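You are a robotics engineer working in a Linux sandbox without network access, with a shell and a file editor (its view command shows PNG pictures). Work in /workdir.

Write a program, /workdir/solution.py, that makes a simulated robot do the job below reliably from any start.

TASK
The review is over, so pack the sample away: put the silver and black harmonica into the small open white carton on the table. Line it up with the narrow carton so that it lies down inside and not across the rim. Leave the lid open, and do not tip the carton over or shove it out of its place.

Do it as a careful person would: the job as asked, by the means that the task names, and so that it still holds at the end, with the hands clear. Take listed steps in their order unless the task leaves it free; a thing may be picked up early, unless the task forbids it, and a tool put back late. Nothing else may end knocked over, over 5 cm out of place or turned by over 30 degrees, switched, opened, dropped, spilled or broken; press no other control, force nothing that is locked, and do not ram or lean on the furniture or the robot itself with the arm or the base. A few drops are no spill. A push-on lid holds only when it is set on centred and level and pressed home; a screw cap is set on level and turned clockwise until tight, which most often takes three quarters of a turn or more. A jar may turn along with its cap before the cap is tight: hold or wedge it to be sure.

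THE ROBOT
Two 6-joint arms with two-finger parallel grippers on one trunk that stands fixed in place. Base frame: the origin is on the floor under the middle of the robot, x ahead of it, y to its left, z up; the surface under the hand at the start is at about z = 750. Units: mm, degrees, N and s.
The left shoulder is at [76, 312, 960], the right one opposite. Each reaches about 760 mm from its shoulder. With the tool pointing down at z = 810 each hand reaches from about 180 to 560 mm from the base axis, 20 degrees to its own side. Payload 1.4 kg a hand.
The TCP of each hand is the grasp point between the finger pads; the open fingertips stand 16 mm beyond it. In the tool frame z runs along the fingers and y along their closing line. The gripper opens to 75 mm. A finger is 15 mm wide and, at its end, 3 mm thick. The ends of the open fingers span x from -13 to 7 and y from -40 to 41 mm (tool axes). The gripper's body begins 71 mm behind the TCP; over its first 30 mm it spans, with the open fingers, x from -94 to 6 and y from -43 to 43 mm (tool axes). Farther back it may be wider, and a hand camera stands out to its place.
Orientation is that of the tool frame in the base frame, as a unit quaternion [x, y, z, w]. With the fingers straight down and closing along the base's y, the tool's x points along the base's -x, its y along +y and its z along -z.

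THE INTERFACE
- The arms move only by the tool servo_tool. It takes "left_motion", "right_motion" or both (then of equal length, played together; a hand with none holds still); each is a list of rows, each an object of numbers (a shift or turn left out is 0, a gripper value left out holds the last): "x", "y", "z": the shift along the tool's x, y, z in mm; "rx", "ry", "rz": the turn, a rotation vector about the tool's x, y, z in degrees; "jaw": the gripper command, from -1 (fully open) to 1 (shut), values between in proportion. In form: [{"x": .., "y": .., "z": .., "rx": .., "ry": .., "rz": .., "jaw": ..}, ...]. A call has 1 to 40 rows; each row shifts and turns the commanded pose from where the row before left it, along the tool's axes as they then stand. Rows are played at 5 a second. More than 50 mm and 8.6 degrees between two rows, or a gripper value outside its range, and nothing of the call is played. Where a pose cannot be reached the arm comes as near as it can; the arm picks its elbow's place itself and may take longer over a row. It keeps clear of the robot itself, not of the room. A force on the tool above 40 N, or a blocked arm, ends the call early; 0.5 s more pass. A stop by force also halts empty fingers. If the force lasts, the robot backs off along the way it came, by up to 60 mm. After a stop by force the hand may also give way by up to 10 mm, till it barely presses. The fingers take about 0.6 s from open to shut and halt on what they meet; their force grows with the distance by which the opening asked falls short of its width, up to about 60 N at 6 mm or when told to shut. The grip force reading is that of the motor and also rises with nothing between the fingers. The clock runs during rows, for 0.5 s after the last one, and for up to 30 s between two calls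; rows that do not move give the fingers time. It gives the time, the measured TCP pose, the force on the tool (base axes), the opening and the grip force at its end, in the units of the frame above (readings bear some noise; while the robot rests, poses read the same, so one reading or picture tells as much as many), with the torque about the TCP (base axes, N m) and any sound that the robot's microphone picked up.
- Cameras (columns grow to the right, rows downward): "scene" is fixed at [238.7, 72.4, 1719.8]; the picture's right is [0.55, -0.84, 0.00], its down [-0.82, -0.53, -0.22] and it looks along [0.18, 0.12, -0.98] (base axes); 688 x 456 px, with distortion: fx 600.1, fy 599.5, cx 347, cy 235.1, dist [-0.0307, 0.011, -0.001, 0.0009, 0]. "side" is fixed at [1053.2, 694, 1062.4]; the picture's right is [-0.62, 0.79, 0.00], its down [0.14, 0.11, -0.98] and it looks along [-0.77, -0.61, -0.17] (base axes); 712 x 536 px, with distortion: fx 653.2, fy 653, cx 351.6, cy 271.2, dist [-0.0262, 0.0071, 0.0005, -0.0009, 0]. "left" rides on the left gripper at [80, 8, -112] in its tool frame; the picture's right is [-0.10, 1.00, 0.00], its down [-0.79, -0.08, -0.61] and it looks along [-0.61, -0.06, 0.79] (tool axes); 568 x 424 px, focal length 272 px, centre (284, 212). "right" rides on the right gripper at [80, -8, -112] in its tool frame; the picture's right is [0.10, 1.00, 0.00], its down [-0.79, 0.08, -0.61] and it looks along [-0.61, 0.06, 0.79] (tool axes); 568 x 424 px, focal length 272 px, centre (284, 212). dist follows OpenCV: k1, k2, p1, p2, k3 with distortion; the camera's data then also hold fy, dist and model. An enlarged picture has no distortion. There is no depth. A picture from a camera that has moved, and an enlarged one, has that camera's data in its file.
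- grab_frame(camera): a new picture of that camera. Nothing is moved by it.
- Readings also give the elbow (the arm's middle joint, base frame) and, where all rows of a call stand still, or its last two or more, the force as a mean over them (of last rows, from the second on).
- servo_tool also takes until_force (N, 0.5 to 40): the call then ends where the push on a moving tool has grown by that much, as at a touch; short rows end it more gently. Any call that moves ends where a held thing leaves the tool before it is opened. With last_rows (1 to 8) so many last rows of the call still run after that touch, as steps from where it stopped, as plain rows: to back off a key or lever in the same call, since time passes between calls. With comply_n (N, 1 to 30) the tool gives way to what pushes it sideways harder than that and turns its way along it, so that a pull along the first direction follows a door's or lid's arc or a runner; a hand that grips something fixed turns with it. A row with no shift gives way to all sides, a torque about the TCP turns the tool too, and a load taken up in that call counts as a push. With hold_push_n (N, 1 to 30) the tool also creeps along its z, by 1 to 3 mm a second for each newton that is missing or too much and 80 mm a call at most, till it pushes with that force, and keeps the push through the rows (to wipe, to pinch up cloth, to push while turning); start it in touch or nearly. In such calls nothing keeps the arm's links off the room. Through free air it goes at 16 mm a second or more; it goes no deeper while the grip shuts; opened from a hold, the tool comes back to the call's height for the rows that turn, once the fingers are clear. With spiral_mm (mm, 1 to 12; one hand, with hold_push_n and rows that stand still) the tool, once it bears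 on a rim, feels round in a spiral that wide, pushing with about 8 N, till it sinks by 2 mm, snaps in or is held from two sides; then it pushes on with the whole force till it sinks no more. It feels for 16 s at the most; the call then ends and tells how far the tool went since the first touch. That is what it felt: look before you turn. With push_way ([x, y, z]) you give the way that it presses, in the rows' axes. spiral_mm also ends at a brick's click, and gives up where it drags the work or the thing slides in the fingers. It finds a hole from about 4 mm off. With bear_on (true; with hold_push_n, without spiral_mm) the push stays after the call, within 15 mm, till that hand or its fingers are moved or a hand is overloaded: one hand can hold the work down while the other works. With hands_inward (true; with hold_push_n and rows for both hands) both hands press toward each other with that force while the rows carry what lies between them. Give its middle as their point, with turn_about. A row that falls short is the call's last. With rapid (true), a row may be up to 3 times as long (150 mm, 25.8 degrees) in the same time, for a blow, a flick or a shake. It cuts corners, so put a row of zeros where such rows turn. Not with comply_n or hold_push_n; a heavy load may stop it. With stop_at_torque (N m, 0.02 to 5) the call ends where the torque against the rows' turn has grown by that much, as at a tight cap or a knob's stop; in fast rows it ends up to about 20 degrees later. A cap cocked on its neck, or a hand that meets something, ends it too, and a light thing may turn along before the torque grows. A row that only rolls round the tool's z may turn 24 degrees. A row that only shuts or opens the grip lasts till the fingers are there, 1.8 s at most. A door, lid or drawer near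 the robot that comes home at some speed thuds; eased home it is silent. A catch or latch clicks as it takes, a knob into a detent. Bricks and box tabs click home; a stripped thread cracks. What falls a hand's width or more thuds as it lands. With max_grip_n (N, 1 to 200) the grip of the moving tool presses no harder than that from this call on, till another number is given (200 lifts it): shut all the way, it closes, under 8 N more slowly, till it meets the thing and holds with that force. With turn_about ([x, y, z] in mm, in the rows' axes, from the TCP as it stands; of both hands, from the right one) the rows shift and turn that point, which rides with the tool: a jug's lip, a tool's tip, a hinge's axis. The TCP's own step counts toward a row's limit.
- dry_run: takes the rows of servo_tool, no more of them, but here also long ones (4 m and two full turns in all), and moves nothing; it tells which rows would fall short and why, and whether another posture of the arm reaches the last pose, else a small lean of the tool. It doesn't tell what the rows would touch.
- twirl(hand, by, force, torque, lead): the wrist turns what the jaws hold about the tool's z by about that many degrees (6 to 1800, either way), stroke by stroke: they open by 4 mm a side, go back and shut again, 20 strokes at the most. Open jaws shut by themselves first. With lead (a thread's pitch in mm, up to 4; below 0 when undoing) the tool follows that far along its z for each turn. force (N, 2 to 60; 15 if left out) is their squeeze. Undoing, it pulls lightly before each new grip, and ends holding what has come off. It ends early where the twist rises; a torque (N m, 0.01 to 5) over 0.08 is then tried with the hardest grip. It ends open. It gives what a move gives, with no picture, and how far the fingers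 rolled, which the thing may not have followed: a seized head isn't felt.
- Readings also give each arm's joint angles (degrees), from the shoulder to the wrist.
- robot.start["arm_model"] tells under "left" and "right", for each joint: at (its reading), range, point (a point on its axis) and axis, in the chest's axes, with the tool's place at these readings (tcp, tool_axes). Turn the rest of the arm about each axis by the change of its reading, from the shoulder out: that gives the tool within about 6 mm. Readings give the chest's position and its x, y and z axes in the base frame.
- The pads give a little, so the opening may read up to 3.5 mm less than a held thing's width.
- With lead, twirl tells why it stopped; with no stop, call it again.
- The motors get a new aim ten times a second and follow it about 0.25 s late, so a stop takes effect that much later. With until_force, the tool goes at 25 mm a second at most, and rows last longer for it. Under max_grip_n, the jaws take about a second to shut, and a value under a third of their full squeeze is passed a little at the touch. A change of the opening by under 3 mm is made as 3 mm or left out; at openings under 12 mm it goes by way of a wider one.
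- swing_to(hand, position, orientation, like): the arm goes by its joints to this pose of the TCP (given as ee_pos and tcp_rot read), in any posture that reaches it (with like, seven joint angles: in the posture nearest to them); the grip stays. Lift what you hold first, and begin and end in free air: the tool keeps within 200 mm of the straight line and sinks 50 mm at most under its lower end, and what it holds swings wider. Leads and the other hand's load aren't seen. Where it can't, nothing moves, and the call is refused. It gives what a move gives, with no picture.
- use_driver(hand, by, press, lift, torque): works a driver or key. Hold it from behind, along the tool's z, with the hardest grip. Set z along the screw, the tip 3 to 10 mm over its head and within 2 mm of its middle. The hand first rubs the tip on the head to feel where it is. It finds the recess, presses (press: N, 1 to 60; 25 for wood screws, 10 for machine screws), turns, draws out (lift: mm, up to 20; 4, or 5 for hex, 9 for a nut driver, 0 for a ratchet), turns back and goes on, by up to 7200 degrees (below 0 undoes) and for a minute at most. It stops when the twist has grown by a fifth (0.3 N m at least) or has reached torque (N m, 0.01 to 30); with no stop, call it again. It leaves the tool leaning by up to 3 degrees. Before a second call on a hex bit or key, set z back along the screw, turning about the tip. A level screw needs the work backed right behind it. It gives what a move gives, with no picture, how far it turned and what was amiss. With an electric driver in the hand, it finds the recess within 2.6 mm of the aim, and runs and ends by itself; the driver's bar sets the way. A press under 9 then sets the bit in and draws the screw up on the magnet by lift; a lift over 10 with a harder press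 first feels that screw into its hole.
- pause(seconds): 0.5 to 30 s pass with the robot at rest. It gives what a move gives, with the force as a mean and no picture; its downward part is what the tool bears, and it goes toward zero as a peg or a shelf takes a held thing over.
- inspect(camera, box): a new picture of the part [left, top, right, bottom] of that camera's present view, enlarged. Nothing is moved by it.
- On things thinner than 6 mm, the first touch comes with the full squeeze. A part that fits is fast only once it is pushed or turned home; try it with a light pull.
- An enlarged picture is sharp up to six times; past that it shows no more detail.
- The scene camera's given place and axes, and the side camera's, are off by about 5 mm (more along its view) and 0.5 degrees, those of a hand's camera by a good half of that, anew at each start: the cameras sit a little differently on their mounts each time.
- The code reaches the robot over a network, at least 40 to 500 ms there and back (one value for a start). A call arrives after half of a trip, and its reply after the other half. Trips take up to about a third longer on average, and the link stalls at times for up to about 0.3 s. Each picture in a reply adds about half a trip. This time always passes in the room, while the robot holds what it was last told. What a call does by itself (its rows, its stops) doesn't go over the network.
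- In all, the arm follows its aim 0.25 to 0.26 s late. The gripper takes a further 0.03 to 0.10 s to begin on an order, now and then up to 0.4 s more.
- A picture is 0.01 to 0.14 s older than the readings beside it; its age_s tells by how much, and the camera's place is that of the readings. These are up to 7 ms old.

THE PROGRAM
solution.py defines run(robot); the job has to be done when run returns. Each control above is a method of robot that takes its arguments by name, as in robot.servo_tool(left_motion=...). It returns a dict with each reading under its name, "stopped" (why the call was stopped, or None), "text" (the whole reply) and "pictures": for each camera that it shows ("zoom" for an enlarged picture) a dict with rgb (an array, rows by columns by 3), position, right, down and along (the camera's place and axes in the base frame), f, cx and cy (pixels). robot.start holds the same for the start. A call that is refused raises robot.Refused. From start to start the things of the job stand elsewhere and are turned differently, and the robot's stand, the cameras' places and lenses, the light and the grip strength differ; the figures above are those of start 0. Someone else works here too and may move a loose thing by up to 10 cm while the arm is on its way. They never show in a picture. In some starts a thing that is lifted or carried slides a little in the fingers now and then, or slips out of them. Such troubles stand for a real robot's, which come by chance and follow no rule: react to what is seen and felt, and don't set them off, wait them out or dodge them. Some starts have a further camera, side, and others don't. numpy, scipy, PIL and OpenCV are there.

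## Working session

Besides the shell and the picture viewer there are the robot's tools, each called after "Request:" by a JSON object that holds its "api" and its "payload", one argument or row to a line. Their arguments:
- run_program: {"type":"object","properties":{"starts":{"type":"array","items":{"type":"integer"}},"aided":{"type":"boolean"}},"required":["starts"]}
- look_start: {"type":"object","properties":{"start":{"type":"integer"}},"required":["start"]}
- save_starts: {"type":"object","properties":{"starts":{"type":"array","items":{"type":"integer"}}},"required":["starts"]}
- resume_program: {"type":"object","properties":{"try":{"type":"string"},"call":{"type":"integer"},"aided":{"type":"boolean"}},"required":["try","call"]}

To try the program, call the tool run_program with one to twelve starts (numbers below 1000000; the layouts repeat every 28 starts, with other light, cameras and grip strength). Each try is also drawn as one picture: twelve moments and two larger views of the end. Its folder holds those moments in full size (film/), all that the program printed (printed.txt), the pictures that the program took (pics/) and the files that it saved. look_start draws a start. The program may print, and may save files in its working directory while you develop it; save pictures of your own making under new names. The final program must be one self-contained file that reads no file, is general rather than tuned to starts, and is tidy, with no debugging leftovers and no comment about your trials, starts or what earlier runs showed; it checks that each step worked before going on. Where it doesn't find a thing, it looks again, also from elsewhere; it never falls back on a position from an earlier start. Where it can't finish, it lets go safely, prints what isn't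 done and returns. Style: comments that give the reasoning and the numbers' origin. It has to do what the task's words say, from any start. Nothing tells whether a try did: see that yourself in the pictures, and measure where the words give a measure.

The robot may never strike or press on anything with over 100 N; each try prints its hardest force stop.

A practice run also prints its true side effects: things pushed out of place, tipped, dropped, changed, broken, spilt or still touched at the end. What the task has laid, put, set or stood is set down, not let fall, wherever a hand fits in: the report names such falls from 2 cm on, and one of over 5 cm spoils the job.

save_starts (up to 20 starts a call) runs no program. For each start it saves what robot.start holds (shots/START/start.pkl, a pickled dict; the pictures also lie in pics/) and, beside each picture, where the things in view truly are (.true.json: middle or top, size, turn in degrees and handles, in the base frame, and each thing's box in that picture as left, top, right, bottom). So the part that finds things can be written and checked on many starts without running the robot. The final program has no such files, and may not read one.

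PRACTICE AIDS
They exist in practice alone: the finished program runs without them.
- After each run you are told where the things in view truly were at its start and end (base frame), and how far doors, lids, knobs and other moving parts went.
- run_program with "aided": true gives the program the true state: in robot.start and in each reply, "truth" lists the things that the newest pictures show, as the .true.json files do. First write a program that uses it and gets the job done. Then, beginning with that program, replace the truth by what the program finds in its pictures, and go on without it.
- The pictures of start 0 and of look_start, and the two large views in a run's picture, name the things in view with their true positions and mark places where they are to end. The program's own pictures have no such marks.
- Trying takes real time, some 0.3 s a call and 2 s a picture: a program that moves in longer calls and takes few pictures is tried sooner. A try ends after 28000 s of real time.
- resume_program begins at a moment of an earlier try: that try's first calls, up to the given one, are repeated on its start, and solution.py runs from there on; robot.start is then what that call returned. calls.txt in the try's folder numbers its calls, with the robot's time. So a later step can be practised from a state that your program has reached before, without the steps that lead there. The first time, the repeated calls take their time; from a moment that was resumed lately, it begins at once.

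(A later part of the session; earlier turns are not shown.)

Request:
{"api": "run_program", "payload": {
  "starts": [501,502,503,504,505,506,507,508,509,510,511,512]
}}

```text
start 501: the program ran to its end; ended at 48 s after 35 calls; force stops 0; side effects: none; picture: runs/030_start501/film.png
truly, at the start (base frame, mm): harmonica middle [600.0, 80.0, 761.0], turned -90.0 degrees; carton middle [550.0, -103.0, 765.0], turned -26.0 degrees; small carton lid middle [530.0, -143.0, 797.0], turned to 140.0 degrees (shut 0.0, open 150.0); scale power button middle [494.0, -354.0, 768.0], slid to -0.0 (shut 0.0, open 2.0); tare button middle [494.0, -446.0, 768.0], slid to -0.0 (shut 0.0, open 2.0); digital scale middle [550.0, -400.0, 760.0], turned -90.0 degrees; pocket clip middle [673.0, -148.0, 752.0], turned -94.0 degrees; zip bag middle [680.0, -153.0, 754.0], its own corners [[665.0, -119.0, 752.0], [657.0, -181.0, 754.0], [697.0, -185.0, 755.0], [703.0, -123.0, 755.0]], 100% lying open
truly, at the end (base frame, mm): harmonica middle [545.0, -102.0, 763.0], turned -26.0 degrees; carton middle [550.0, -104.0, 765.0], turned -26.0 degrees; scale power button middle [494.0, -354.0, 768.0], slid to -0.0 (shut 0.0, open 2.0); video light middle [171.0, 729.0, 879.0], turned -90.0 degrees; tare button middle [494.0, -446.0, 768.0], slid to -0.0 (shut 0.0, open 2.0); small carton lid middle [531.0, -144.0, 797.0], turned to 140.1 degrees (shut 0.0, open 150.0); digital scale middle [550.0, -400.0, 760.0], turned -90.0 degrees; calliper slider middle [483.0, -544.0, 757.0], slid to 12.0 (shut 0.0, open 145.0); digital calliper middle [474.0, -601.0, 754.0], turned -90.0 degrees
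truly, parts that move: small carton lid turns from 0 (shut) to 150 (open) degrees: 140 at the start, 140 to 140.1 on the way, 140.1 at the end; scale power button slides from 0 (shut) to 2 (open) mm: -0 at the start, -0 to -0 on the way, -0 at the end; tare button slides from 0 (shut) to 2 (open) mm: -0 at the start, -0 to -0 on the way, -0 at the end; calliper slider slides from 0 (shut) to 145 (open) mm: 12 at the start, 12 to 12 on the way, 12 at the end; turntable button slides from 0 (shut) to 2 (open) mm: -0 at the start, -0 to -0 on the way, -0 at the end
The harmonica lies in the carton.

start 502: the program ran to its end; ended at 47 s after 32 calls; force stops 0; side effects: none; picture: runs/030_start502/film.png
truly, at the start (base frame, mm): harmonica middle [600.0, 130.0, 761.0], turned -90.0 degrees; carton middle [550.0, -53.0, 765.0], turned -26.0 degrees; small carton lid middle [530.0, -93.0, 797.0], turned to 140.0 degrees (shut 0.0, open 150.0); scale power button middle [494.0, -304.0, 768.0], slid to -0.0 (shut 0.0, open 2.0); tare button middle [494.0, -396.0, 768.0], slid to -0.0 (shut 0.0, open 2.0); digital scale middle [550.0, -350.0, 760.0], turned -90.0 degrees; pocket clip middle [673.0, -98.0, 752.0], turned -94.0 degrees; zip bag middle [680.0, -103.0, 754.0], its own corners [[665.0, -69.0, 752.0], [657.0, -131.0, 754.0], [697.0, -135.0, 755.0], [703.0, -73.0, 755.0]], 100% lying open; clip screw middle [689.0, -84.0, 752.0], turned -62.0 degrees
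truly, at the end (base frame, mm): harmonica middle [551.0, -56.0, 763.0], turned -26.0 degrees; carton middle [549.0, -55.0, 765.0], turned -25.0 degrees; scale power button middle [494.0, -304.0, 768.0], slid to -0.0 (shut 0.0, open 2.0); tare button middle [494.0, -396.0, 768.0], slid to -0.0 (shut 0.0, open 2.0); calliper slider middle [483.0, -494.0, 757.0], slid to 12.0 (shut 0.0, open 145.0); digital scale middle [550.0, -350.0, 760.0], turned -90.0 degrees; digital calliper middle [474.0, -551.0, 754.0], turned -90.0 degrees; small carton lid middle [530.0, -95.0, 797.0], turned to 140.2 degrees (shut 0.0, open 150.0)
truly, parts that move: small carton lid turns from 0 (shut) to 150 (open) degrees: 140 at the start, 140 to 140.2 on the way, 140.2 at the end; scale power button slides from 0 (shut) to 2 (open) mm: -0 at the start, -0 to -0 on the way, -0 at the end; tare button slides from 0 (shut) to 2 (open) mm: -0 at the start, -0 to -0 on the way, -0 at the end; calliper slider slides from 0 (shut) to 145 (open) mm: 12 at the start, 12 to 12 on the way, 12 at the end; turntable button slides from 0 (shut) to 2 (open) mm: -0 at the start, -0 to -0 on the way, -0 at the end
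The harmonica lies in the carton.

start 503: the program ran to its end; ended at 47 s after 32 calls; force stops 0; side effects: none; picture: runs/030_start503/film.png
truly, at the start (base frame, mm): harmonica middle [600.0, 80.0, 761.0], turned -90.0 degrees; carton middle [550.0, -103.0, 765.0], turned -26.0 degrees; small carton lid middle [530.0, -143.0, 797.0], turned to 140.0 degrees (shut 0.0, open 150.0); scale power button middle [494.0, -354.0, 768.0], slid to -0.0 (shut 0.0, open 2.0); tare button middle [494.0, -446.0, 768.0], slid to -0.0 (shut 0.0, open 2.0); digital scale middle [550.0, -400.0, 760.0], turned -90.0 degrees; pocket clip middle [673.0, -148.0, 752.0], turned -94.0 degrees; zip bag middle [680.0, -153.0, 754.0], its own corners [[665.0, -119.0, 752.0], [657.0, -181.0, 754.0], [697.0, -185.0, 755.0], [703.0, -123.0, 755.0]], 100% lying open; clip screw middle [689.0, -134.0, 752.0], turned -62.0 degrees; clip screw middle [690.0, -142.0, 752.0], turned 13.0 degrees
truly, at the end (base frame, mm): harmonica middle [553.0, -105.0, 763.0], turned -26.0 degrees; carton middle [549.0, -104.0, 765.0], turned -26.0 degrees; scale power button middle [494.0, -354.0, 768.0], slid to -0.0 (shut 0.0, open 2.0); video light middle [171.0, 729.0, 879.0], turned -90.0 degrees; tare button middle [494.0, -446.0, 768.0], slid to -0.0 (shut 0.0, open 2.0); small carton lid middle [530.0, -144.0, 797.0], turned to 140.1 degrees (shut 0.0, open 150.0); digital scale middle [550.0, -400.0, 760.0], turned -90.0 degrees; calliper slider middle [483.0, -544.0, 757.0], slid to 12.0 (shut 0.0, open 145.0); digital calliper middle [474.0, -601.0, 754.0], turned -90.0 degrees
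truly, parts that move: small carton lid turns from 0 (shut) to 150 (open) degrees: 140 at the start, 140 to 140.1 on the way, 140.1 at the end; scale power button slides from 0 (shut) to 2 (open) mm: -0 at the start, -0 to -0 on the way, -0 at the end; tare button slides from 0 (shut) to 2 (open) mm: -0 at the start, -0 to -0 on the way, -0 at the end; calliper slider slides from 0 (shut) to 145 (open) mm: 12 at the start, 12 to 12 on the way, 12 at the end; turntable button slides from 0 (shut) to 2 (open) mm: -0 at the start, -0 to -0 on the way, -0 at the end
The harmonica lies in the carton.

start 504: the program ran to its end; ended at 53 s after 32 calls; force stops 0; side effects: none; picture: runs/030_start504/film.png
truly, at the start (base frame, mm): harmonica middle [600.0, 130.0, 761.0], turned -90.0 degrees; carton middle [550.0, -53.0, 765.0], turned -26.0 degrees; small carton lid middle [530.0, -93.0, 797.0], turned to 140.0 degrees (shut 0.0, open 150.0); scale power button middle [494.0, -304.0, 768.0], slid to -0.0 (shut 0.0, open 2.0); tare button middle [494.0, -396.0, 768.0], slid to -0.0 (shut 0.0, open 2.0); digital scale middle [550.0, -350.0, 760.0], turned -90.0 degrees; pocket clip middle [673.0, -98.0, 752.0], turned -94.0 degrees; zip bag middle [680.0, -103.0, 754.0], its own corners [[665.0, -69.0, 752.0], [657.0, -131.0, 754.0], [697.0, -135.0, 755.0], [703.0, -73.0, 755.0]], 100% lying open
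truly, at the end (base frame, mm): harmonica middle [549.0, -53.0, 763.0], turned -26.0 degrees; carton middle [550.0, -54.0, 765.0], turned -26.0 degrees; scale power button middle [494.0, -304.0, 768.0], slid to -0.0 (shut 0.0, open 2.0); tare button middle [494.0, -396.0, 768.0], slid to -0.0 (shut 0.0, open 2.0); calliper slider middle [483.0, -494.0, 757.0], slid to 12.0 (shut 0.0, open 145.0); digital scale middle [550.0, -350.0, 760.0], turned -90.0 degrees; video light middle [171.0, 779.0, 879.0], turned -90.0 degrees; digital calliper middle [474.0, -551.0, 754.0], turned -90.0 degrees; small carton lid middle [530.0, -94.0, 797.0], turned to 140.1 degrees (shut 0.0, open 150.0)
truly, parts that move: small carton lid turns from 0 (shut) to 150 (open) degrees: 140 at the start, 140 to 140.1 on the way, 140.1 at the end; scale power button slides from 0 (shut) to 2 (open) mm: -0 at the start, -0 to -0 on the way, -0 at the end; tare button slides from 0 (shut) to 2 (open) mm: -0 at the start, -0 to -0 on the way, -0 at the end; calliper slider slides from 0 (shut) to 145 (open) mm: 12 at the start, 12 to 12 on the way, 12 at the end; turntable button slides from 0 (shut) to 2 (open) mm: -0 at the start, -0 to -0 on the way, -0 at the end
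The harmonica lies in the carton.

start 505: the program ran to its end; ended at 78 s after 42 calls; force stops 0; side effects: none; picture: runs/030_start505/film.png
truly, at the start (base frame, mm): harmonica middle [650.0, 130.0, 761.0], turned -90.0 degrees; carton middle [600.0, -53.0, 765.0], turned -26.0 degrees; small carton lid middle [580.0, -93.0, 797.0], turned to 140.0 degrees (shut 0.0, open 150.0); scale power button middle [544.0, -304.0, 768.0], slid to -0.0 (shut 0.0, open 2.0); tare button middle [544.0, -396.0, 768.0], slid to -0.0 (shut 0.0, open 2.0); digital scale middle [600.0, -350.0, 760.0], turned -90.0 degrees
truly, at the end (base frame, mm): harmonica middle [601.0, -52.0, 763.0], turned -27.0 degrees; carton middle [601.0, -52.0, 765.0], turned -27.0 degrees; scale power button middle [544.0, -304.0, 768.0], slid to -0.0 (shut 0.0, open 2.0); tare button middle [544.0, -396.0, 768.0], slid to -0.0 (shut 0.0, open 2.0); calliper slider middle [533.0, -494.0, 757.0], slid to 12.0 (shut 0.0, open 145.0); digital scale middle [600.0, -350.0, 760.0], turned -90.0 degrees; digital calliper middle [524.0, -551.0, 754.0], turned -90.0 degrees; small carton lid middle [581.0, -91.0, 797.0], turned to 140.1 degrees (shut 0.0, open 150.0)
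truly, parts that move: small carton lid turns from 0 (shut) to 150 (open) degrees: 140 at the start, 140 to 140.1 on the way, 140.1 at the end; scale power button slides from 0 (shut) to 2 (open) mm: -0 at the start, -0 to -0 on the way, -0 at the end; tare button slides from 0 (shut) to 2 (open) mm: -0 at the start, -0 to -0 on the way, -0 at the end; calliper slider slides from 0 (shut) to 145 (open) mm: 12 at the start, 12 to 12 on the way, 12 at the end
The harmonica lies in the carton.

start 506: the program ran to its end; ended at 47 s after 32 calls; force stops 0; side effects: none; picture: runs/030_start506/film.png
truly, at the start (base frame, mm): harmonica middle [600.0, 130.0, 761.0], turned -90.0 degrees; carton middle [550.0, -53.0, 765.0], turned -26.0 degrees; video light middle [171.0, 779.0, 879.0], turned -90.0 degrees; battery pack middle [114.0, 709.0, 1001.0], turned -90.0 degrees; small carton lid middle [530.0, -93.0, 797.0], turned to 140.0 degrees (shut 0.0, open 150.0); scale power button middle [494.0, -304.0, 768.0], slid to -0.0 (shut 0.0, open 2.0); tare button middle [494.0, -396.0, 768.0], slid to -0.0 (shut 0.0, open 2.0); digital scale middle [550.0, -350.0, 760.0], turned -90.0 degrees
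truly, at the end (base frame, mm): harmonica middle [555.0, -57.0, 763.0], turned -26.0 degrees; carton middle [552.0, -55.0, 765.0], turned -27.0 degrees; scale power button middle [494.0, -304.0, 768.0], slid to -0.0 (shut 0.0, open 2.0); tare button middle [494.0, -396.0, 768.0], slid to -0.0 (shut 0.0, open 2.0); calliper slider middle [483.0, -494.0, 757.0], slid to 12.0 (shut 0.0, open 145.0); digital scale middle [550.0, -350.0, 760.0], turned -90.0 degrees; video light middle [171.0, 779.0, 879.0], turned -90.0 degrees; digital calliper middle [474.0, -551.0, 754.0], turned -90.0 degrees; small carton lid middle [532.0, -95.0, 797.0], turned to 140.1 degrees (shut 0.0, open 150.0); battery pack middle [114.0, 709.0, 1001.0], turned -90.0 degrees
truly, parts that move: small carton lid turns from 0 (shut) to 150 (open) degrees: 140 at the start, 140 to 140.1 on the way, 140.1 at the end; scale power button slides from 0 (shut) to 2 (open) mm: -0 at the start, -0 to -0 on the way, -0 at the end; tare button slides from 0 (shut) to 2 (open) mm: -0 at the start, -0 to -0 on the way, -0 at the end; calliper slider slides from 0 (shut) to 145 (open) mm: 12 at the start, 12 to 12 on the way, 12 at the end
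The harmonica lies in the carton.

start 507: the program ran to its end; ended at 70 s after 41 calls; force stops 0; side effects: none; picture: runs/030_start507/film.png
truly, at the start (base frame, mm): harmonica middle [600.0, 80.0, 761.0], turned -90.0 degrees; carton middle [550.0, -103.0, 765.0], turned -26.0 degrees; small carton lid middle [530.0, -143.0, 797.0], turned to 140.0 degrees (shut 0.0, open 150.0); scale power button middle [494.0, -354.0, 768.0], slid to -0.0 (shut 0.0, open 2.0); tare button middle [494.0, -446.0, 768.0], slid to -0.0 (shut 0.0, open 2.0); digital scale middle [550.0, -400.0, 760.0], turned -90.0 degrees; pocket clip middle [673.0, -148.0, 752.0], turned -94.0 degrees
truly, at the end (base frame, mm): harmonica middle [546.0, -104.0, 763.0], turned -26.0 degrees; carton middle [550.0, -104.0, 765.0], turned -26.0 degrees; scale power button middle [494.0, -354.0, 768.0], slid to -0.0 (shut 0.0, open 2.0); video light middle [171.0, 729.0, 879.0], turned -90.0 degrees; tare button middle [494.0, -446.0, 768.0], slid to -0.0 (shut 0.0, open 2.0); battery pack middle [114.0, 659.0, 1001.0], turned -90.0 degrees; small carton lid middle [530.0, -145.0, 797.0], turned to 140.1 degrees (shut 0.0, open 150.0); digital scale middle [550.0, -400.0, 760.0], turned -90.0 degrees; calliper slider middle [483.0, -544.0, 757.0], slid to 12.0 (shut 0.0, open 145.0); video light switch middle [113.0, 713.0, 985.0], turned to -8.0 degrees (shut 8.0, open -8.0); digital calliper middle [474.0, -601.0, 754.0], turned -90.0 degrees
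truly, parts that move: small carton lid turns from 0 (shut) to 150 (open) degrees: 140 at the start, 140 to 140.1 on the way, 140.1 at the end; scale power button slides from 0 (shut) to 2 (open) mm: -0 at the start, -0 to -0 on the way, -0 at the end; tare button slides from 0 (shut) to 2 (open) mm: -0 at the start, -0 to -0 on the way, -0 at the end; video light switch turns from 8 (shut) to -8 (open) degrees: -8 at the start, -8 to -8 on the way, -8 at the end; calliper slider slides from 0 (shut) to 145 (open) mm: 12 at the start, 12 to 12 on the way, 12 at the end; turntable button slides from 0 (shut) to 2 (open) mm: -0 at the start, -0 to -0 on the way, -0 at the end
The harmonica lies in the carton.

start 508: the program ran to its end; ended at 48 s after 32 calls; force stops 0; side effects: none; picture: runs/030_start508/film.png
truly, at the start (base frame, mm): harmonica middle [650.0, 130.0, 761.0], turned -90.0 degrees; carton middle [600.0, -53.0, 765.0], turned -26.0 degrees; small carton lid middle [580.0, -93.0, 797.0], turned to 140.0 degrees (shut 0.0, open 150.0); scale power button middle [544.0, -304.0, 768.0], slid to -0.0 (shut 0.0, open 2.0); tare button middle [544.0, -396.0, 768.0], slid to -0.0 (shut 0.0, open 2.0); digital scale middle [600.0, -350.0, 760.0], turned -90.0 degrees
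truly, at the end (base frame, mm): harmonica middle [599.0, -54.0, 763.0], turned -26.0 degrees; carton middle [600.0, -53.0, 765.0], turned -26.0 degrees; scale power button middle [544.0, -304.0, 768.0], slid to -0.0 (shut 0.0, open 2.0); tare button middle [544.0, -396.0, 768.0], slid to -0.0 (shut 0.0, open 2.0); video light middle [221.0, 779.0, 879.0], turned -90.0 degrees; calliper slider middle [533.0, -494.0, 757.0], slid to 12.0 (shut 0.0, open 145.0); digital scale middle [600.0, -350.0, 760.0], turned -90.0 degrees; digital calliper middle [524.0, -551.0, 754.0], turned -90.0 degrees; small carton lid middle [580.0, -93.0, 797.0], turned to 140.0 degrees (shut 0.0, open 150.0)
truly, parts that move: small carton lid turns from 0 (shut) to 150 (open) degrees: 140 at the start, 140 to 140 on the way, 140 at the end; scale power button slides from 0 (shut) to 2 (open) mm: -0 at the start, -0 to -0 on the way, -0 at the end; tare button slides from 0 (shut) to 2 (open) mm: -0 at the start, -0 to -0 on the way, -0 at the end; calliper slider slides from 0 (shut) to 145 (open) mm: 12 at the start, 12 to 12 on the way, 12 at the end; turntable button slides from 0 (shut) to 2 (open) mm: -0 at the start, -0 to -0 on the way, -0 at the end
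The harmonica lies in the carton.

start 509: the program ran to its end; ended at 45 s after 32 calls; force stops 0; side effects: none; picture: runs/030_start509/film.png
truly, at the start (base frame, mm): harmonica middle [600.0, 80.0, 761.0], turned -90.0 degrees; carton middle [550.0, -103.0, 765.0], turned -26.0 degrees; video light middle [171.0, 729.0, 879.0], turned -90.0 degrees; battery pack middle [114.0, 659.0, 1001.0], turned -90.0 degrees; small carton lid middle [530.0, -143.0, 797.0], turned to 140.0 degrees (shut 0.0, open 150.0); scale power button middle [494.0, -354.0, 768.0], slid to -0.0 (shut 0.0, open 2.0); tare button middle [494.0, -446.0, 768.0], slid to -0.0 (shut 0.0, open 2.0); digital scale middle [550.0, -400.0, 760.0], turned -90.0 degrees; pocket clip middle [673.0, -148.0, 752.0], turned -94.0 degrees; zip bag middle [680.0, -153.0, 754.0], its own corners [[665.0, -119.0, 752.0], [657.0, -181.0, 754.0], [697.0, -185.0, 755.0], [703.0, -123.0, 755.0]], 100% lying open; clip screw middle [689.0, -134.0, 752.0], turned -62.0 degrees; clip screw middle [690.0, -142.0, 752.0], turned 13.0 degrees
truly, at the end (base frame, mm): harmonica middle [553.0, -104.0, 763.0], turned -25.0 degrees; carton middle [550.0, -103.0, 765.0], turned -26.0 degrees; scale power button middle [494.0, -354.0, 768.0], slid to -0.0 (shut 0.0, open 2.0); video light middle [171.0, 729.0, 879.0], turned -90.0 degrees; tare button middle [494.0, -446.0, 768.0], slid to -0.0 (shut 0.0, open 2.0); battery pack middle [114.0, 659.0, 1001.0], turned -90.0 degrees; small carton lid middle [530.0, -144.0, 797.0], turned to 140.1 degrees (shut 0.0, open 150.0); digital scale middle [550.0, -400.0, 760.0], turned -90.0 degrees; calliper slider middle [483.0, -544.0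, 757.0], slid to 12.0 (shut 0.0, open 145.0); digital calliper middle [474.0, -601.0, 754.0], turned -90.0 degrees
truly, parts that move: small carton lid turns from 0 (shut) to 150 (open) degrees: 140 at the start, 140 to 140.1 on the way, 140.1 at the end; scale power button slides from 0 (shut) to 2 (open) mm: -0 at the start, -0 to -0 on the way, -0 at the end; tare button slides from 0 (shut) to 2 (open) mm: -0 at the start, -0 to -0 on the way, -0 at the end; calliper slider slides from 0 (shut) to 145 (open) mm: 12 at the start, 12 to 12 on the way, 12 at the end; turntable button slides from 0 (shut) to 2 (open) mm: -0 at the start, -0 to -0 on the way, -0 at the end
The harmonica lies in the carton.

start 510: the program ran to its end; ended at 56 s after 36 calls; force stops 0; side effects: none; picture: runs/030_start510/film.png
truly, at the start (base frame, mm): harmonica middle [600.0, 80.0, 761.0], turned -90.0 degrees; carton middle [550.0, -103.0, 765.0], turned -26.0 degrees; small carton lid middle [530.0, -143.0, 797.0], turned to 140.0 degrees (shut 0.0, open 150.0); scale power button middle [494.0, -354.0, 768.0], slid to -0.0 (shut 0.0, open 2.0)
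truly, at the end (base frame, mm): harmonica middle [550.0, -103.0, 763.0], turned -25.0 degrees; carton middle [550.0, -104.0, 765.0], turned -26.0 degrees; scale power button middle [494.0, -354.0, 768.0], slid to -0.0 (shut 0.0, open 2.0); video light middle [171.0, 729.0, 879.0], turned -90.0 degrees; battery pack middle [114.0, 659.0, 1001.0], turned -90.0 degrees; small carton lid middle [530.0, -144.0, 797.0], turned to 140.1 degrees (shut 0.0, open 150.0); digital scale middle [550.0, -400.0, 760.0], turned -90.0 degrees; calliper slider middle [483.0, -544.0, 757.0], slid to 12.0 (shut 0.0, open 145.0); digital calliper middle [474.0, -601.0, 754.0], turned -90.0 degrees
truly, parts that move: small carton lid turns from 0 (shut) to 150 (open) degrees: 140 at the start, 140 to 140.1 on the way, 140.1 at the end; scale power button slides from 0 (shut) to 2 (open) mm: -0 at the start, -0 to -0 on the way, -0 at the end; tare button slides from 0 (shut) to 2 (open) mm: -0 at the start, -0 to -0 on the way, -0 at the end; calliper slider slides from 0 (shut) to 145 (open) mm: 12 at the start, 12 to 12 on the way, 12 at the end; turntable button slides from 0 (shut) to 2 (open) mm: -0 at the start, -0 to -0 on the way, -0 at the end
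The harmonica lies in the carton.

start 511: the program ran to its end; ended at 145 s after 81 calls; force stops 0; side effects: none; picture: runs/030_start511/film.png
truly, at the start (base frame, mm): harmonica middle [600.0, 130.0, 761.0], turned -90.0 degrees; carton middle [550.0, -53.0, 765.0], turned -26.0 degrees; small carton lid middle [530.0, -93.0, 797.0], turned to 140.0 degrees (shut 0.0, open 150.0); scale power button middle [494.0, -304.0, 768.0], slid to -0.0 (shut 0.0, open 2.0); tare button middle [494.0, -396.0, 768.0], slid to -0.0 (shut 0.0, open 2.0); digital scale middle [550.0, -350.0, 760.0], turned -90.0 degrees; pocket clip middle [673.0, -98.0, 752.0], turned -94.0 degrees; zip bag middle [680.0, -103.0, 754.0], its own corners [[665.0, -69.0, 752.0], [657.0, -131.0, 754.0], [697.0, -135.0, 755.0], [703.0, -73.0, 755.0]], 100% lying open
truly, at the end (base frame, mm): harmonica middle [550.0, -51.0, 763.0], turned -26.0 degrees; carton middle [551.0, -53.0, 765.0], turned -26.0 degrees; scale power button middle [494.0, -304.0, 768.0], slid to -0.0 (shut 0.0, open 2.0); tare button middle [494.0, -396.0, 768.0], slid to -0.0 (shut 0.0, open 2.0); calliper slider middle [483.0, -494.0, 757.0], slid to 12.0 (shut 0.0, open 145.0); digital scale middle [550.0, -350.0, 760.0], turned -90.0 degrees; digital calliper middle [474.0, -551.0, 754.0], turned -90.0 degrees; small carton lid middle [531.0, -93.0, 798.0], turned to 140.1 degrees (shut 0.0, open 150.0)
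truly, parts that move: small carton lid turns from 0 (shut) to 150 (open) degrees: 140 at the start, 140 to 140.1 on the way, 140.1 at the end; scale power button slides from 0 (shut) to 2 (open) mm: -0 at the start, -0 to -0 on the way, -0 at the end; tare button slides from 0 (shut) to 2 (open) mm: -0 at the start, -0 to -0 on the way, -0 at the end; calliper slider slides from 0 (shut) to 145 (open) mm: 12 at the start, 12 to 12 on the way, 12 at the end; turntable button slides from 0 (shut) to 2 (open) mm: -0 at the start, -0 to -0 on the way, -0 at the end
Setback: the left arm was stopped: stopped in row 5 (left hand): the held thing left the tool; the commanded pose is now the measured one.
Setback: the left arm was stopped: stopped in row 1 (left hand): the held thing left the tool; the commanded pose is now the measured one.
The harmonica lies in the carton.

start 512: the program ran to its end; ended at 51 s after 33 calls; force stops 0; side effects: none; picture: runs/030_start512/film.png
truly, at the start (base frame, mm): harmonica middle [600.0, 80.0, 761.0], turned -90.0 degrees; carton middle [550.0, -103.0, 765.0], turned -26.0 degrees; video light middle [171.0, 729.0, 879.0], turned -90.0 degrees; battery pack middle [114.0, 659.0, 1001.0], turned -90.0 degrees; small carton lid middle [530.0, -143.0, 797.0], turned to 140.0 degrees (shut 0.0, open 150.0); video light switch middle [113.0, 713.0, 985.0], turned to -8.0 degrees (shut 8.0, open -8.0); scale power button middle [494.0, -354.0, 768.0], slid to -0.0 (shut 0.0, open 2.0); tare button middle [494.0, -446.0, 768.0], slid to -0.0 (shut 0.0, open 2.0); digital scale middle [550.0, -400.0, 760.0], turned -90.0 degrees; pocket clip middle [673.0, -148.0, 752.0], turned -94.0 degrees; zip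 bag middle [680.0, -153.0, 754.0], its own corners [[665.0, -119.0, 752.0], [657.0, -181.0, 754.0], [697.0, -185.0, 755.0], [703.0, -123.0, 755.0]], 100% lying open; clip screw middle [689.0, -134.0, 752.0], turned -62.0 degrees; clip screw middle [690.0, -142.0, 752.0], turned 13.0 degrees; calliper slider middle [483.0, -544.0, 757.0], slid to 12.0 (shut 0.0, open 145.0)
truly, at the end (base frame, mm): harmonica middle [546.0, -104.0, 763.0], turned -27.0 degrees; carton middle [550.0, -103.0, 765.0], turned -27.0 degrees; scale power button middle [494.0, -354.0, 768.0], slid to -0.0 (shut 0.0, open 2.0); video light middle [171.0, 729.0, 879.0], turned -90.0 degrees; tare button middle [494.0, -446.0, 768.0], slid to -0.0 (shut 0.0, open 2.0); battery pack middle [114.0, 659.0, 1001.0], turned -90.0 degrees; small carton lid middle [530.0, -143.0, 797.0], turned to 140.1 degrees (shut 0.0, open 150.0); digital scale middle [550.0, -400.0, 760.0], turned -90.0 degrees; calliper slider middle [483.0, -544.0, 757.0], slid to 12.0 (shut 0.0, open 145.0); video light switch middle [113.0, 713.0, 985.0], turned to -8.0 degrees (shut 8.0, open -8.0); digital calliper middle [474.0, -601.0, 754.0], turned -90.0 degrees
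truly, parts that move: small carton lid turns from 0 (shut) to 150 (open) degrees: 140 at the start, 140 to 140.1 on the way, 140.1 at the end; video light switch turns from 8 (shut) to -8 (open) degrees: -8 at the start, -8 to -8 on the way, -8 at the end; scale power button slides from 0 (shut) to 2 (open) mm: -0 at the start, -0 to -0 on the way, -0 at the end; tare button slides from 0 (shut) to 2 (open) mm: -0 at the start, -0 to -0 on the way, -0 at the end; calliper slider slides from 0 (shut) to 145 (open) mm: 12 at the start, 12 to 12 on the way, 12 at the end; turntable button slides from 0 (shut) to 2 (open) mm: -0 at the start, -0 to -0 on the way, -0 at the end
The harmonica lies in the carton.
```

```bash
cd /workdir; md5sum solution.py runs/030_start511/solution.py; grep -c "DEV" solution.py; cut -c1-150 runs/030_start511/calls.txt | grep -n -i -E "stop|left the" | head; python3 - <<'E'
import cv2,glob,numpy as np
ims=[]
for d in sorted(glob.glob('runs/030_start*')):
    f=sorted(glob.glob(d+'/pics/*zoom*.png'))[-1]
    im=cv2.resize(cv2.imread(f),(330,220)); cv2.putText(im,d[-3:],(5,20),0,0.7,(0,255,255),2); ims.append(im)
cv2.imwrite('pics/ends030.png',np.vstack([np.hstack(ims[i:i+4]) for i in range(0,12,4)]))
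E
```

```text
250de2ba502ceb723dbff879401d0547  solution.py
250de2ba502ceb723dbff879401d0547  runs/030_start511/solution.py
0
```

View /workdir/runs/030_start511/film.png

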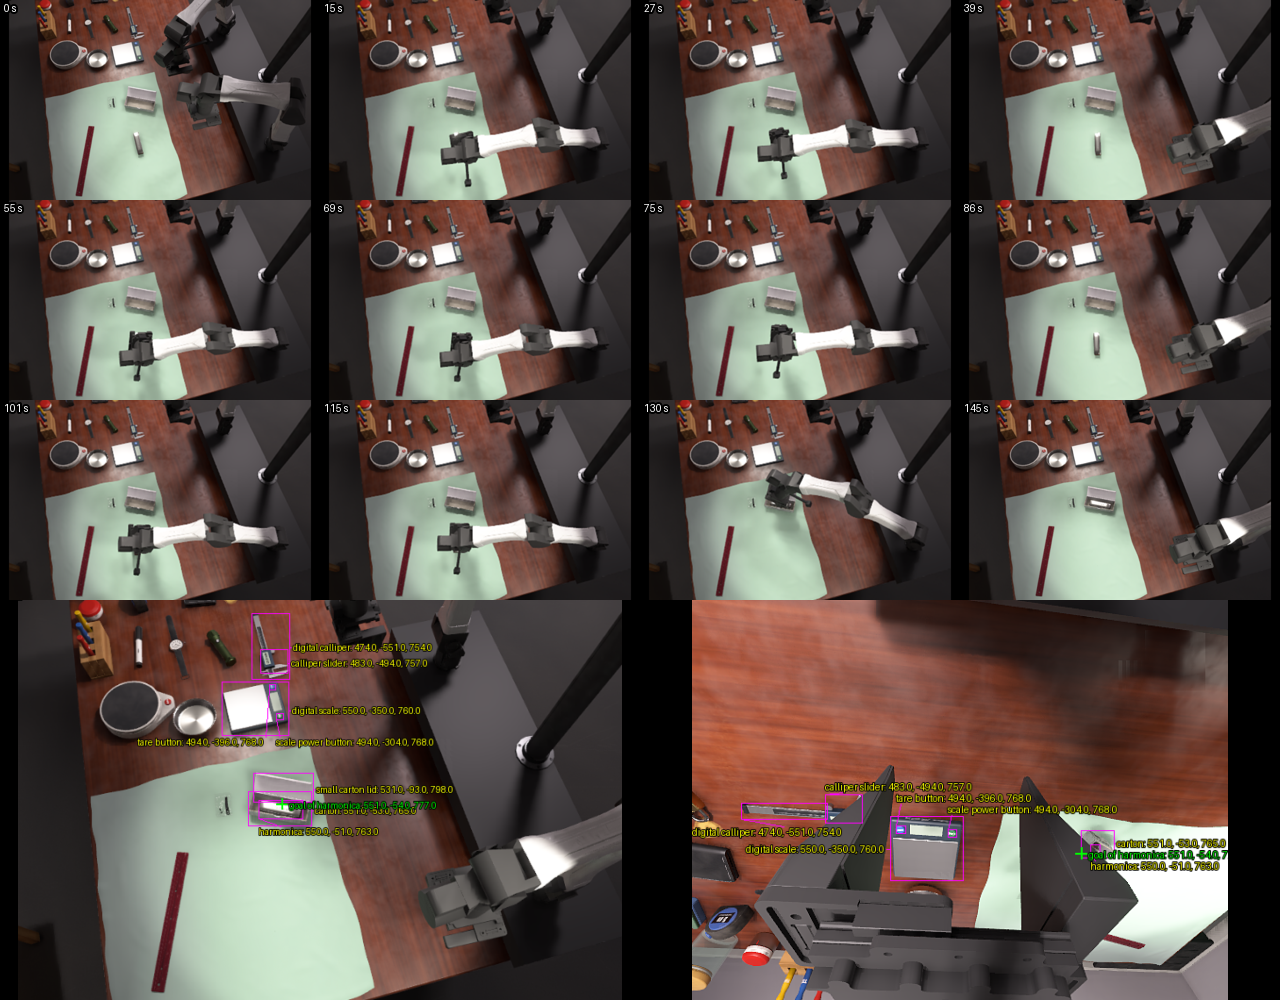

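View /workdir/pics/ends030.png

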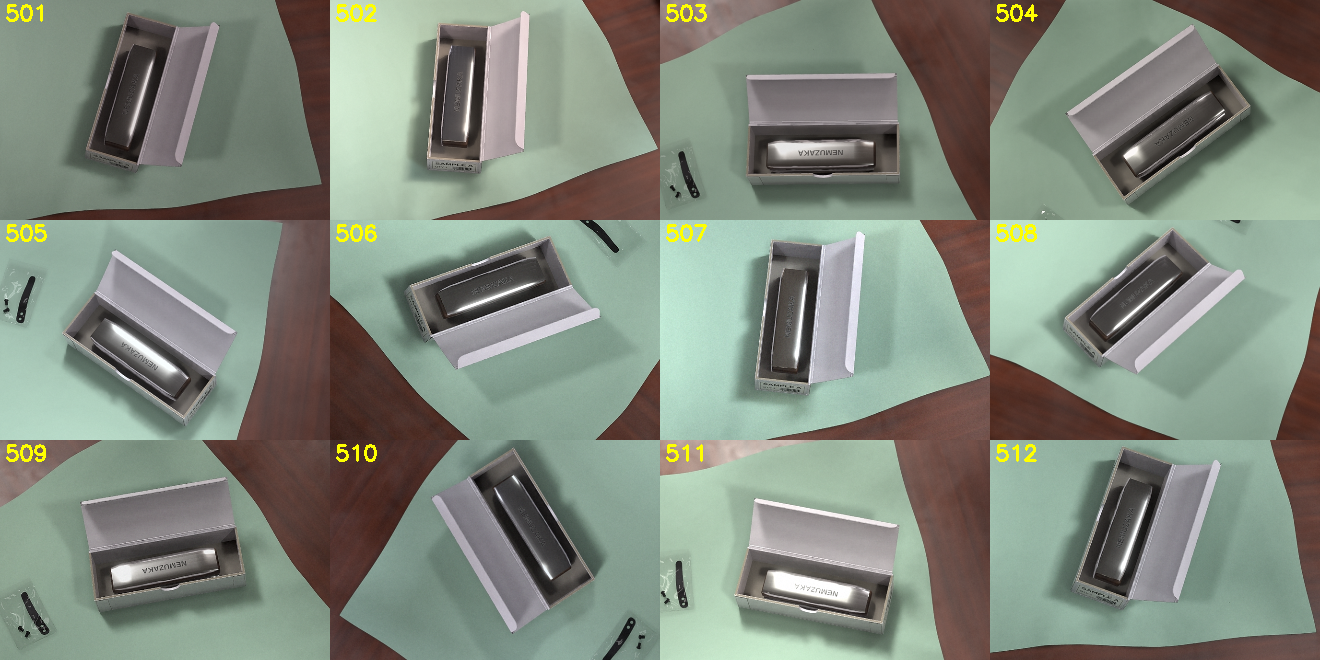

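Request:
{"api": "run_program", "payload": {
  "starts": [515,516,517,520,522,526]
}}

```text
start 515: the program ran to its end; ended at 46 s after 32 calls; force stops 0; side effects: none; picture: runs/031_start515/film.png
truly, at the start (base frame, mm): harmonica middle [600.0, 30.0, 761.0], turned -90.0 degrees; carton middle [550.0, -153.0, 765.0], turned -26.0 degrees; video light middle [171.0, 679.0, 879.0], turned -90.0 degrees; small carton lid middle [530.0, -193.0, 797.0], turned to 140.0 degrees (shut 0.0, open 150.0); scale power button middle [494.0, -404.0, 768.0], slid to -0.0 (shut 0.0, open 2.0); pocket clip middle [673.0, -198.0, 752.0], turned -94.0 degrees; zip bag middle [680.0, -203.0, 754.0], its own corners [[665.0, -169.0, 752.0], [657.0, -231.0, 754.0], [697.0, -235.0, 755.0], [703.0, -173.0, 755.0]], 100% lying open; digital scale middle [550.0, -450.0, 760.0], turned -90.0 degrees; tare button middle [494.0, -496.0, 768.0], slid to -0.0 (shut 0.0, open 2.0)
truly, at the end (base frame, mm): harmonica middle [551.0, -154.0, 763.0], turned -26.0 degrees; carton middle [551.0, -154.0, 765.0], turned -26.0 degrees; video light middle [171.0, 679.0, 879.0], turned -90.0 degrees; scale power button middle [494.0, -404.0, 768.0], slid to -0.0 (shut 0.0, open 2.0); small carton lid middle [531.0, -194.0, 797.0], turned to 140.1 degrees (shut 0.0, open 150.0); tare button middle [494.0, -496.0, 768.0], slid to -0.0 (shut 0.0, open 2.0); digital scale middle [550.0, -450.0, 760.0], turned -90.0 degrees; calliper slider middle [483.0, -594.0, 757.0], slid to 12.0 (shut 0.0, open 145.0)
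truly, parts that move: small carton lid turns from 0 (shut) to 150 (open) degrees: 140 at the start, 140 to 140.1 on the way, 140.1 at the end; scale power button slides from 0 (shut) to 2 (open) mm: -0 at the start, -0 to -0 on the way, -0 at the end; tare button slides from 0 (shut) to 2 (open) mm: -0 at the start, -0 to -0 on the way, -0 at the end; calliper slider slides from 0 (shut) to 145 (open) mm: 12 at the start, 12 to 12 on the way, 12 at the end; turntable button slides from 0 (shut) to 2 (open) mm: -0 at the start, -0 to -0 on the way, -0 at the end
The harmonica lies in the carton.

start 516: the program ran to its end; ended at 50 s after 36 calls; force stops 0; side effects: none; picture: runs/031_start516/film.png
truly, at the start (base frame, mm): harmonica middle [600.0, 180.0, 761.0], turned -90.0 degrees; carton middle [550.0, -3.0, 765.0], turned -26.0 degrees; small carton lid middle [530.0, -43.0, 797.0], turned to 140.0 degrees (shut 0.0, open 150.0); scale power button middle [494.0, -254.0, 768.0], slid to -0.0 (shut 0.0, open 2.0); tare button middle [494.0, -346.0, 768.0], slid to -0.0 (shut 0.0, open 2.0); digital scale middle [550.0, -300.0, 760.0], turned -90.0 degrees
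truly, at the end (base frame, mm): harmonica middle [552.0, -1.0, 763.0], turned -26.0 degrees; carton middle [551.0, 0.0, 765.0], turned -25.0 degrees; tare button middle [494.0, -346.0, 768.0], slid to -0.0 (shut 0.0, open 2.0); scale power button middle [494.0, -254.0, 768.0], slid to -0.0 (shut 0.0, open 2.0); calliper slider middle [483.0, -444.0, 757.0], slid to 12.0 (shut 0.0, open 145.0); digital calliper middle [474.0, -501.0, 754.0], turned -90.0 degrees; digital scale middle [550.0, -300.0, 760.0], turned -90.0 degrees; video light middle [171.0, 829.0, 879.0], turned -90.0 degrees; small carton lid middle [531.0, -41.0, 797.0], turned to 140.5 degrees (shut 0.0, open 150.0)
truly, parts that move: small carton lid turns from 0 (shut) to 150 (open) degrees: 140 at the start, 140 to 140.5 on the way, 140.5 at the end; scale power button slides from 0 (shut) to 2 (open) mm: -0 at the start, -0 to -0 on the way, -0 at the end; tare button slides from 0 (shut) to 2 (open) mm: -0 at the start, -0 to -0 on the way, -0 at the end; calliper slider slides from 0 (shut) to 145 (open) mm: 12 at the start, 12 to 12 on the way, 12 at the end; turntable button slides from 0 (shut) to 2 (open) mm: -0 at the start, -0 to -0 on the way, -0 at the end
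The harmonica lies in the carton.

start 517: the program ran to its end; ended at 46 s after 32 calls; force stops 0; side effects: none; picture: runs/031_start517/film.png
truly, at the start (base frame, mm): harmonica middle [600.0, 30.0, 761.0], turned -90.0 degrees; carton middle [550.0, -153.0, 765.0], turned -26.0 degrees; video light middle [171.0, 679.0, 879.0], turned -90.0 degrees; battery pack middle [114.0, 609.0, 1001.0], turned -90.0 degrees; video light switch middle [114.0, 663.0, 985.0], turned to -8.0 degrees (shut 8.0, open -8.0); small carton lid middle [530.0, -193.0, 797.0], turned to 140.0 degrees (shut 0.0, open 150.0); scale power button middle [494.0, -404.0, 768.0], slid to -0.0 (shut 0.0, open 2.0); pocket clip middle [673.0, -198.0, 752.0], turned -94.0 degrees; zip bag middle [680.0, -203.0, 754.0], its own corners [[665.0, -169.0, 752.0], [657.0, -231.0, 754.0], [697.0, -235.0, 755.0], [703.0, -173.0, 755.0]], 100% lying open; digital scale middle [550.0, -450.0, 760.0], turned -90.0 degrees; tare button middle [494.0, -496.0, 768.0], slid to -0.0 (shut 0.0, open 2.0)
truly, at the end (base frame, mm): harmonica middle [554.0, -149.0, 763.0], turned 153.0 degrees; carton middle [553.0, -149.0, 765.0], turned -26.0 degrees; video light middle [171.0, 679.0, 879.0], turned -90.0 degrees; battery pack middle [114.0, 609.0, 1001.0], turned -90.0 degrees; scale power button middle [494.0, -404.0, 768.0], slid to -0.0 (shut 0.0, open 2.0); small carton lid middle [534.0, -190.0, 797.0], turned to 140.2 degrees (shut 0.0, open 150.0); video light switch middle [114.0, 663.0, 985.0], turned to -8.0 degrees (shut 8.0, open -8.0); tare button middle [494.0, -496.0, 768.0], slid to -0.0 (shut 0.0, open 2.0); digital scale middle [550.0, -450.0, 760.0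], turned -90.0 degrees; calliper slider middle [483.0, -594.0, 757.0], slid to 12.0 (shut 0.0, open 145.0)
truly, parts that move: video light switch turns from 8 (shut) to -8 (open) degrees: -8 at the start, -8 to -8 on the way, -8 at the end; small carton lid turns from 0 (shut) to 150 (open) degrees: 140 at the start, 140 to 140.2 on the way, 140.2 at the end; scale power button slides from 0 (shut) to 2 (open) mm: -0 at the start, -0 to -0 on the way, -0 at the end; tare button slides from 0 (shut) to 2 (open) mm: -0 at the start, -0 to -0 on the way, -0 at the end; calliper slider slides from 0 (shut) to 145 (open) mm: 12 at the start, 12 to 12 on the way, 12 at the end; turntable button slides from 0 (shut) to 2 (open) mm: -0 at the start, -0 to -0 on the way, -0 at the end
The harmonica lies in the carton.

start 520: the program ran to its end; ended at 47 s after 32 calls; force stops 0; side effects: none; picture: runs/031_start520/film.png
truly, at the start (base frame, mm): harmonica middle [650.0, 180.0, 761.0], turned -90.0 degrees; carton middle [600.0, -3.0, 765.0], turned -26.0 degrees; small carton lid middle [580.0, -43.0, 797.0], turned to 140.0 degrees (shut 0.0, open 150.0); scale power button middle [544.0, -254.0, 768.0], slid to -0.0 (shut 0.0, open 2.0); tare button middle [544.0, -346.0, 768.0], slid to -0.0 (shut 0.0, open 2.0)
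truly, at the end (base frame, mm): harmonica middle [600.0, -3.0, 763.0], turned -27.0 degrees; carton middle [601.0, -3.0, 765.0], turned -26.0 degrees; tare button middle [544.0, -346.0, 768.0], slid to -0.0 (shut 0.0, open 2.0); scale power button middle [544.0, -254.0, 768.0], slid to -0.0 (shut 0.0, open 2.0); calliper slider middle [533.0, -444.0, 757.0], slid to 12.0 (shut 0.0, open 145.0); digital calliper middle [524.0, -501.0, 754.0], turned -90.0 degrees; digital scale middle [600.0, -300.0, 760.0], turned -90.0 degrees; video light middle [221.0, 829.0, 879.0], turned -90.0 degrees
truly, parts that move: small carton lid turns from 0 (shut) to 150 (open) degrees: 140 at the start, 140 to 140 on the way, 140 at the end; scale power button slides from 0 (shut) to 2 (open) mm: -0 at the start, -0 to -0 on the way, -0 at the end; tare button slides from 0 (shut) to 2 (open) mm: -0 at the start, -0 to -0 on the way, -0 at the end; calliper slider slides from 0 (shut) to 145 (open) mm: 12 at the start, 12 to 12 on the way, 12 at the end; turntable button slides from 0 (shut) to 2 (open) mm: -0 at the start, -0 to -0 on the way, -0 at the end
The harmonica lies in the carton.

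start 522: the program ran to its end; ended at 64 s after 40 calls; force stops 0; side effects: none; picture: runs/031_start522/film.png
truly, at the start (base frame, mm): harmonica middle [600.0, 30.0, 761.0], turned -90.0 degrees; carton middle [550.0, -153.0, 765.0], turned -26.0 degrees; small carton lid middle [530.0, -193.0, 797.0], turned to 140.0 degrees (shut 0.0, open 150.0); scale power button middle [494.0, -404.0, 768.0], slid to -0.0 (shut 0.0, open 2.0); pocket clip middle [673.0, -198.0, 752.0], turned -94.0 degrees; zip bag middle [680.0, -203.0, 754.0], its own corners [[665.0, -169.0, 752.0], [657.0, -231.0, 754.0], [697.0, -235.0, 755.0], [703.0, -173.0, 755.0]], 100% lying open
truly, at the end (base frame, mm): harmonica middle [547.0, -149.0, 763.0], turned -24.0 degrees; carton middle [551.0, -152.0, 765.0], turned -27.0 degrees; scale power button middle [494.0, -404.0, 768.0], slid to -0.0 (shut 0.0, open 2.0); small carton lid middle [530.0, -192.0, 797.0], turned to 140.2 degrees (shut 0.0, open 150.0); tare button middle [494.0, -496.0, 768.0], slid to -0.0 (shut 0.0, open 2.0); digital scale middle [550.0, -450.0, 760.0], turned -90.0 degrees; calliper slider middle [483.0, -594.0, 757.0], slid to 12.0 (shut 0.0, open 145.0)
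truly, parts that move: small carton lid turns from 0 (shut) to 150 (open) degrees: 140 at the start, 140 to 140.2 on the way, 140.2 at the end; scale power button slides from 0 (shut) to 2 (open) mm: -0 at the start, -0 to -0 on the way, -0 at the end; tare button slides from 0 (shut) to 2 (open) mm: -0 at the start, -0 to -0 on the way, -0 at the end; calliper slider slides from 0 (shut) to 145 (open) mm: 12 at the start, 12 to 12 on the way, 12 at the end; turntable button slides from 0 (shut) to 2 (open) mm: -0 at the start, -0 to -0 on the way, -0 at the end
The harmonica lies in the carton.

start 526: the program ran to its end; ended at 58 s after 33 calls; force stops 0; side effects: none; picture: runs/031_start526/film.png
truly, at the start (base frame, mm): harmonica middle [600.0, 30.0, 761.0], turned -90.0 degrees; carton middle [550.0, -153.0, 765.0], turned -26.0 degrees; small carton lid middle [530.0, -193.0, 797.0], turned to 140.0 degrees (shut 0.0, open 150.0); scale power button middle [494.0, -404.0, 768.0], slid to -0.0 (shut 0.0, open 2.0); pocket clip middle [673.0, -198.0, 752.0], turned -94.0 degrees; zip bag middle [680.0, -203.0, 754.0], its own corners [[665.0, -169.0, 752.0], [657.0, -231.0, 754.0], [697.0, -235.0, 755.0], [703.0, -173.0, 755.0]], 100% lying open; clip screw middle [689.0, -184.0, 752.0], turned -62.0 degrees; clip screw middle [690.0, -192.0, 752.0], turned 13.0 degrees; digital scale middle [550.0, -450.0, 760.0], turned -90.0 degrees
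truly, at the end (base frame, mm): harmonica middle [547.0, -154.0, 763.0], turned -26.0 degrees; carton middle [550.0, -154.0, 765.0], turned -26.0 degrees; video light middle [171.0, 679.0, 879.0], turned -90.0 degrees; scale power button middle [494.0, -404.0, 768.0], slid to -0.0 (shut 0.0, open 2.0); small carton lid middle [531.0, -194.0, 797.0], turned to 140.1 degrees (shut 0.0, open 150.0); tare button middle [494.0, -496.0, 768.0], slid to -0.0 (shut 0.0, open 2.0); digital scale middle [550.0, -450.0, 760.0], turned -90.0 degrees; calliper slider middle [483.0, -594.0, 757.0], slid to 12.0 (shut 0.0, open 145.0)
truly, parts that move: small carton lid turns from 0 (shut) to 150 (open) degrees: 140 at the start, 140 to 140.1 on the way, 140.1 at the end; scale power button slides from 0 (shut) to 2 (open) mm: -0 at the start, -0 to -0 on the way, -0 at the end; tare button slides from 0 (shut) to 2 (open) mm: -0 at the start, -0 to -0 on the way, -0 at the end; calliper slider slides from 0 (shut) to 145 (open) mm: 12 at the start, 12 to 12 on the way, 12 at the end; turntable button slides from 0 (shut) to 2 (open) mm: -0 at the start, -0 to -0 on the way, -0 at the end
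The harmonica lies in the carton.
```

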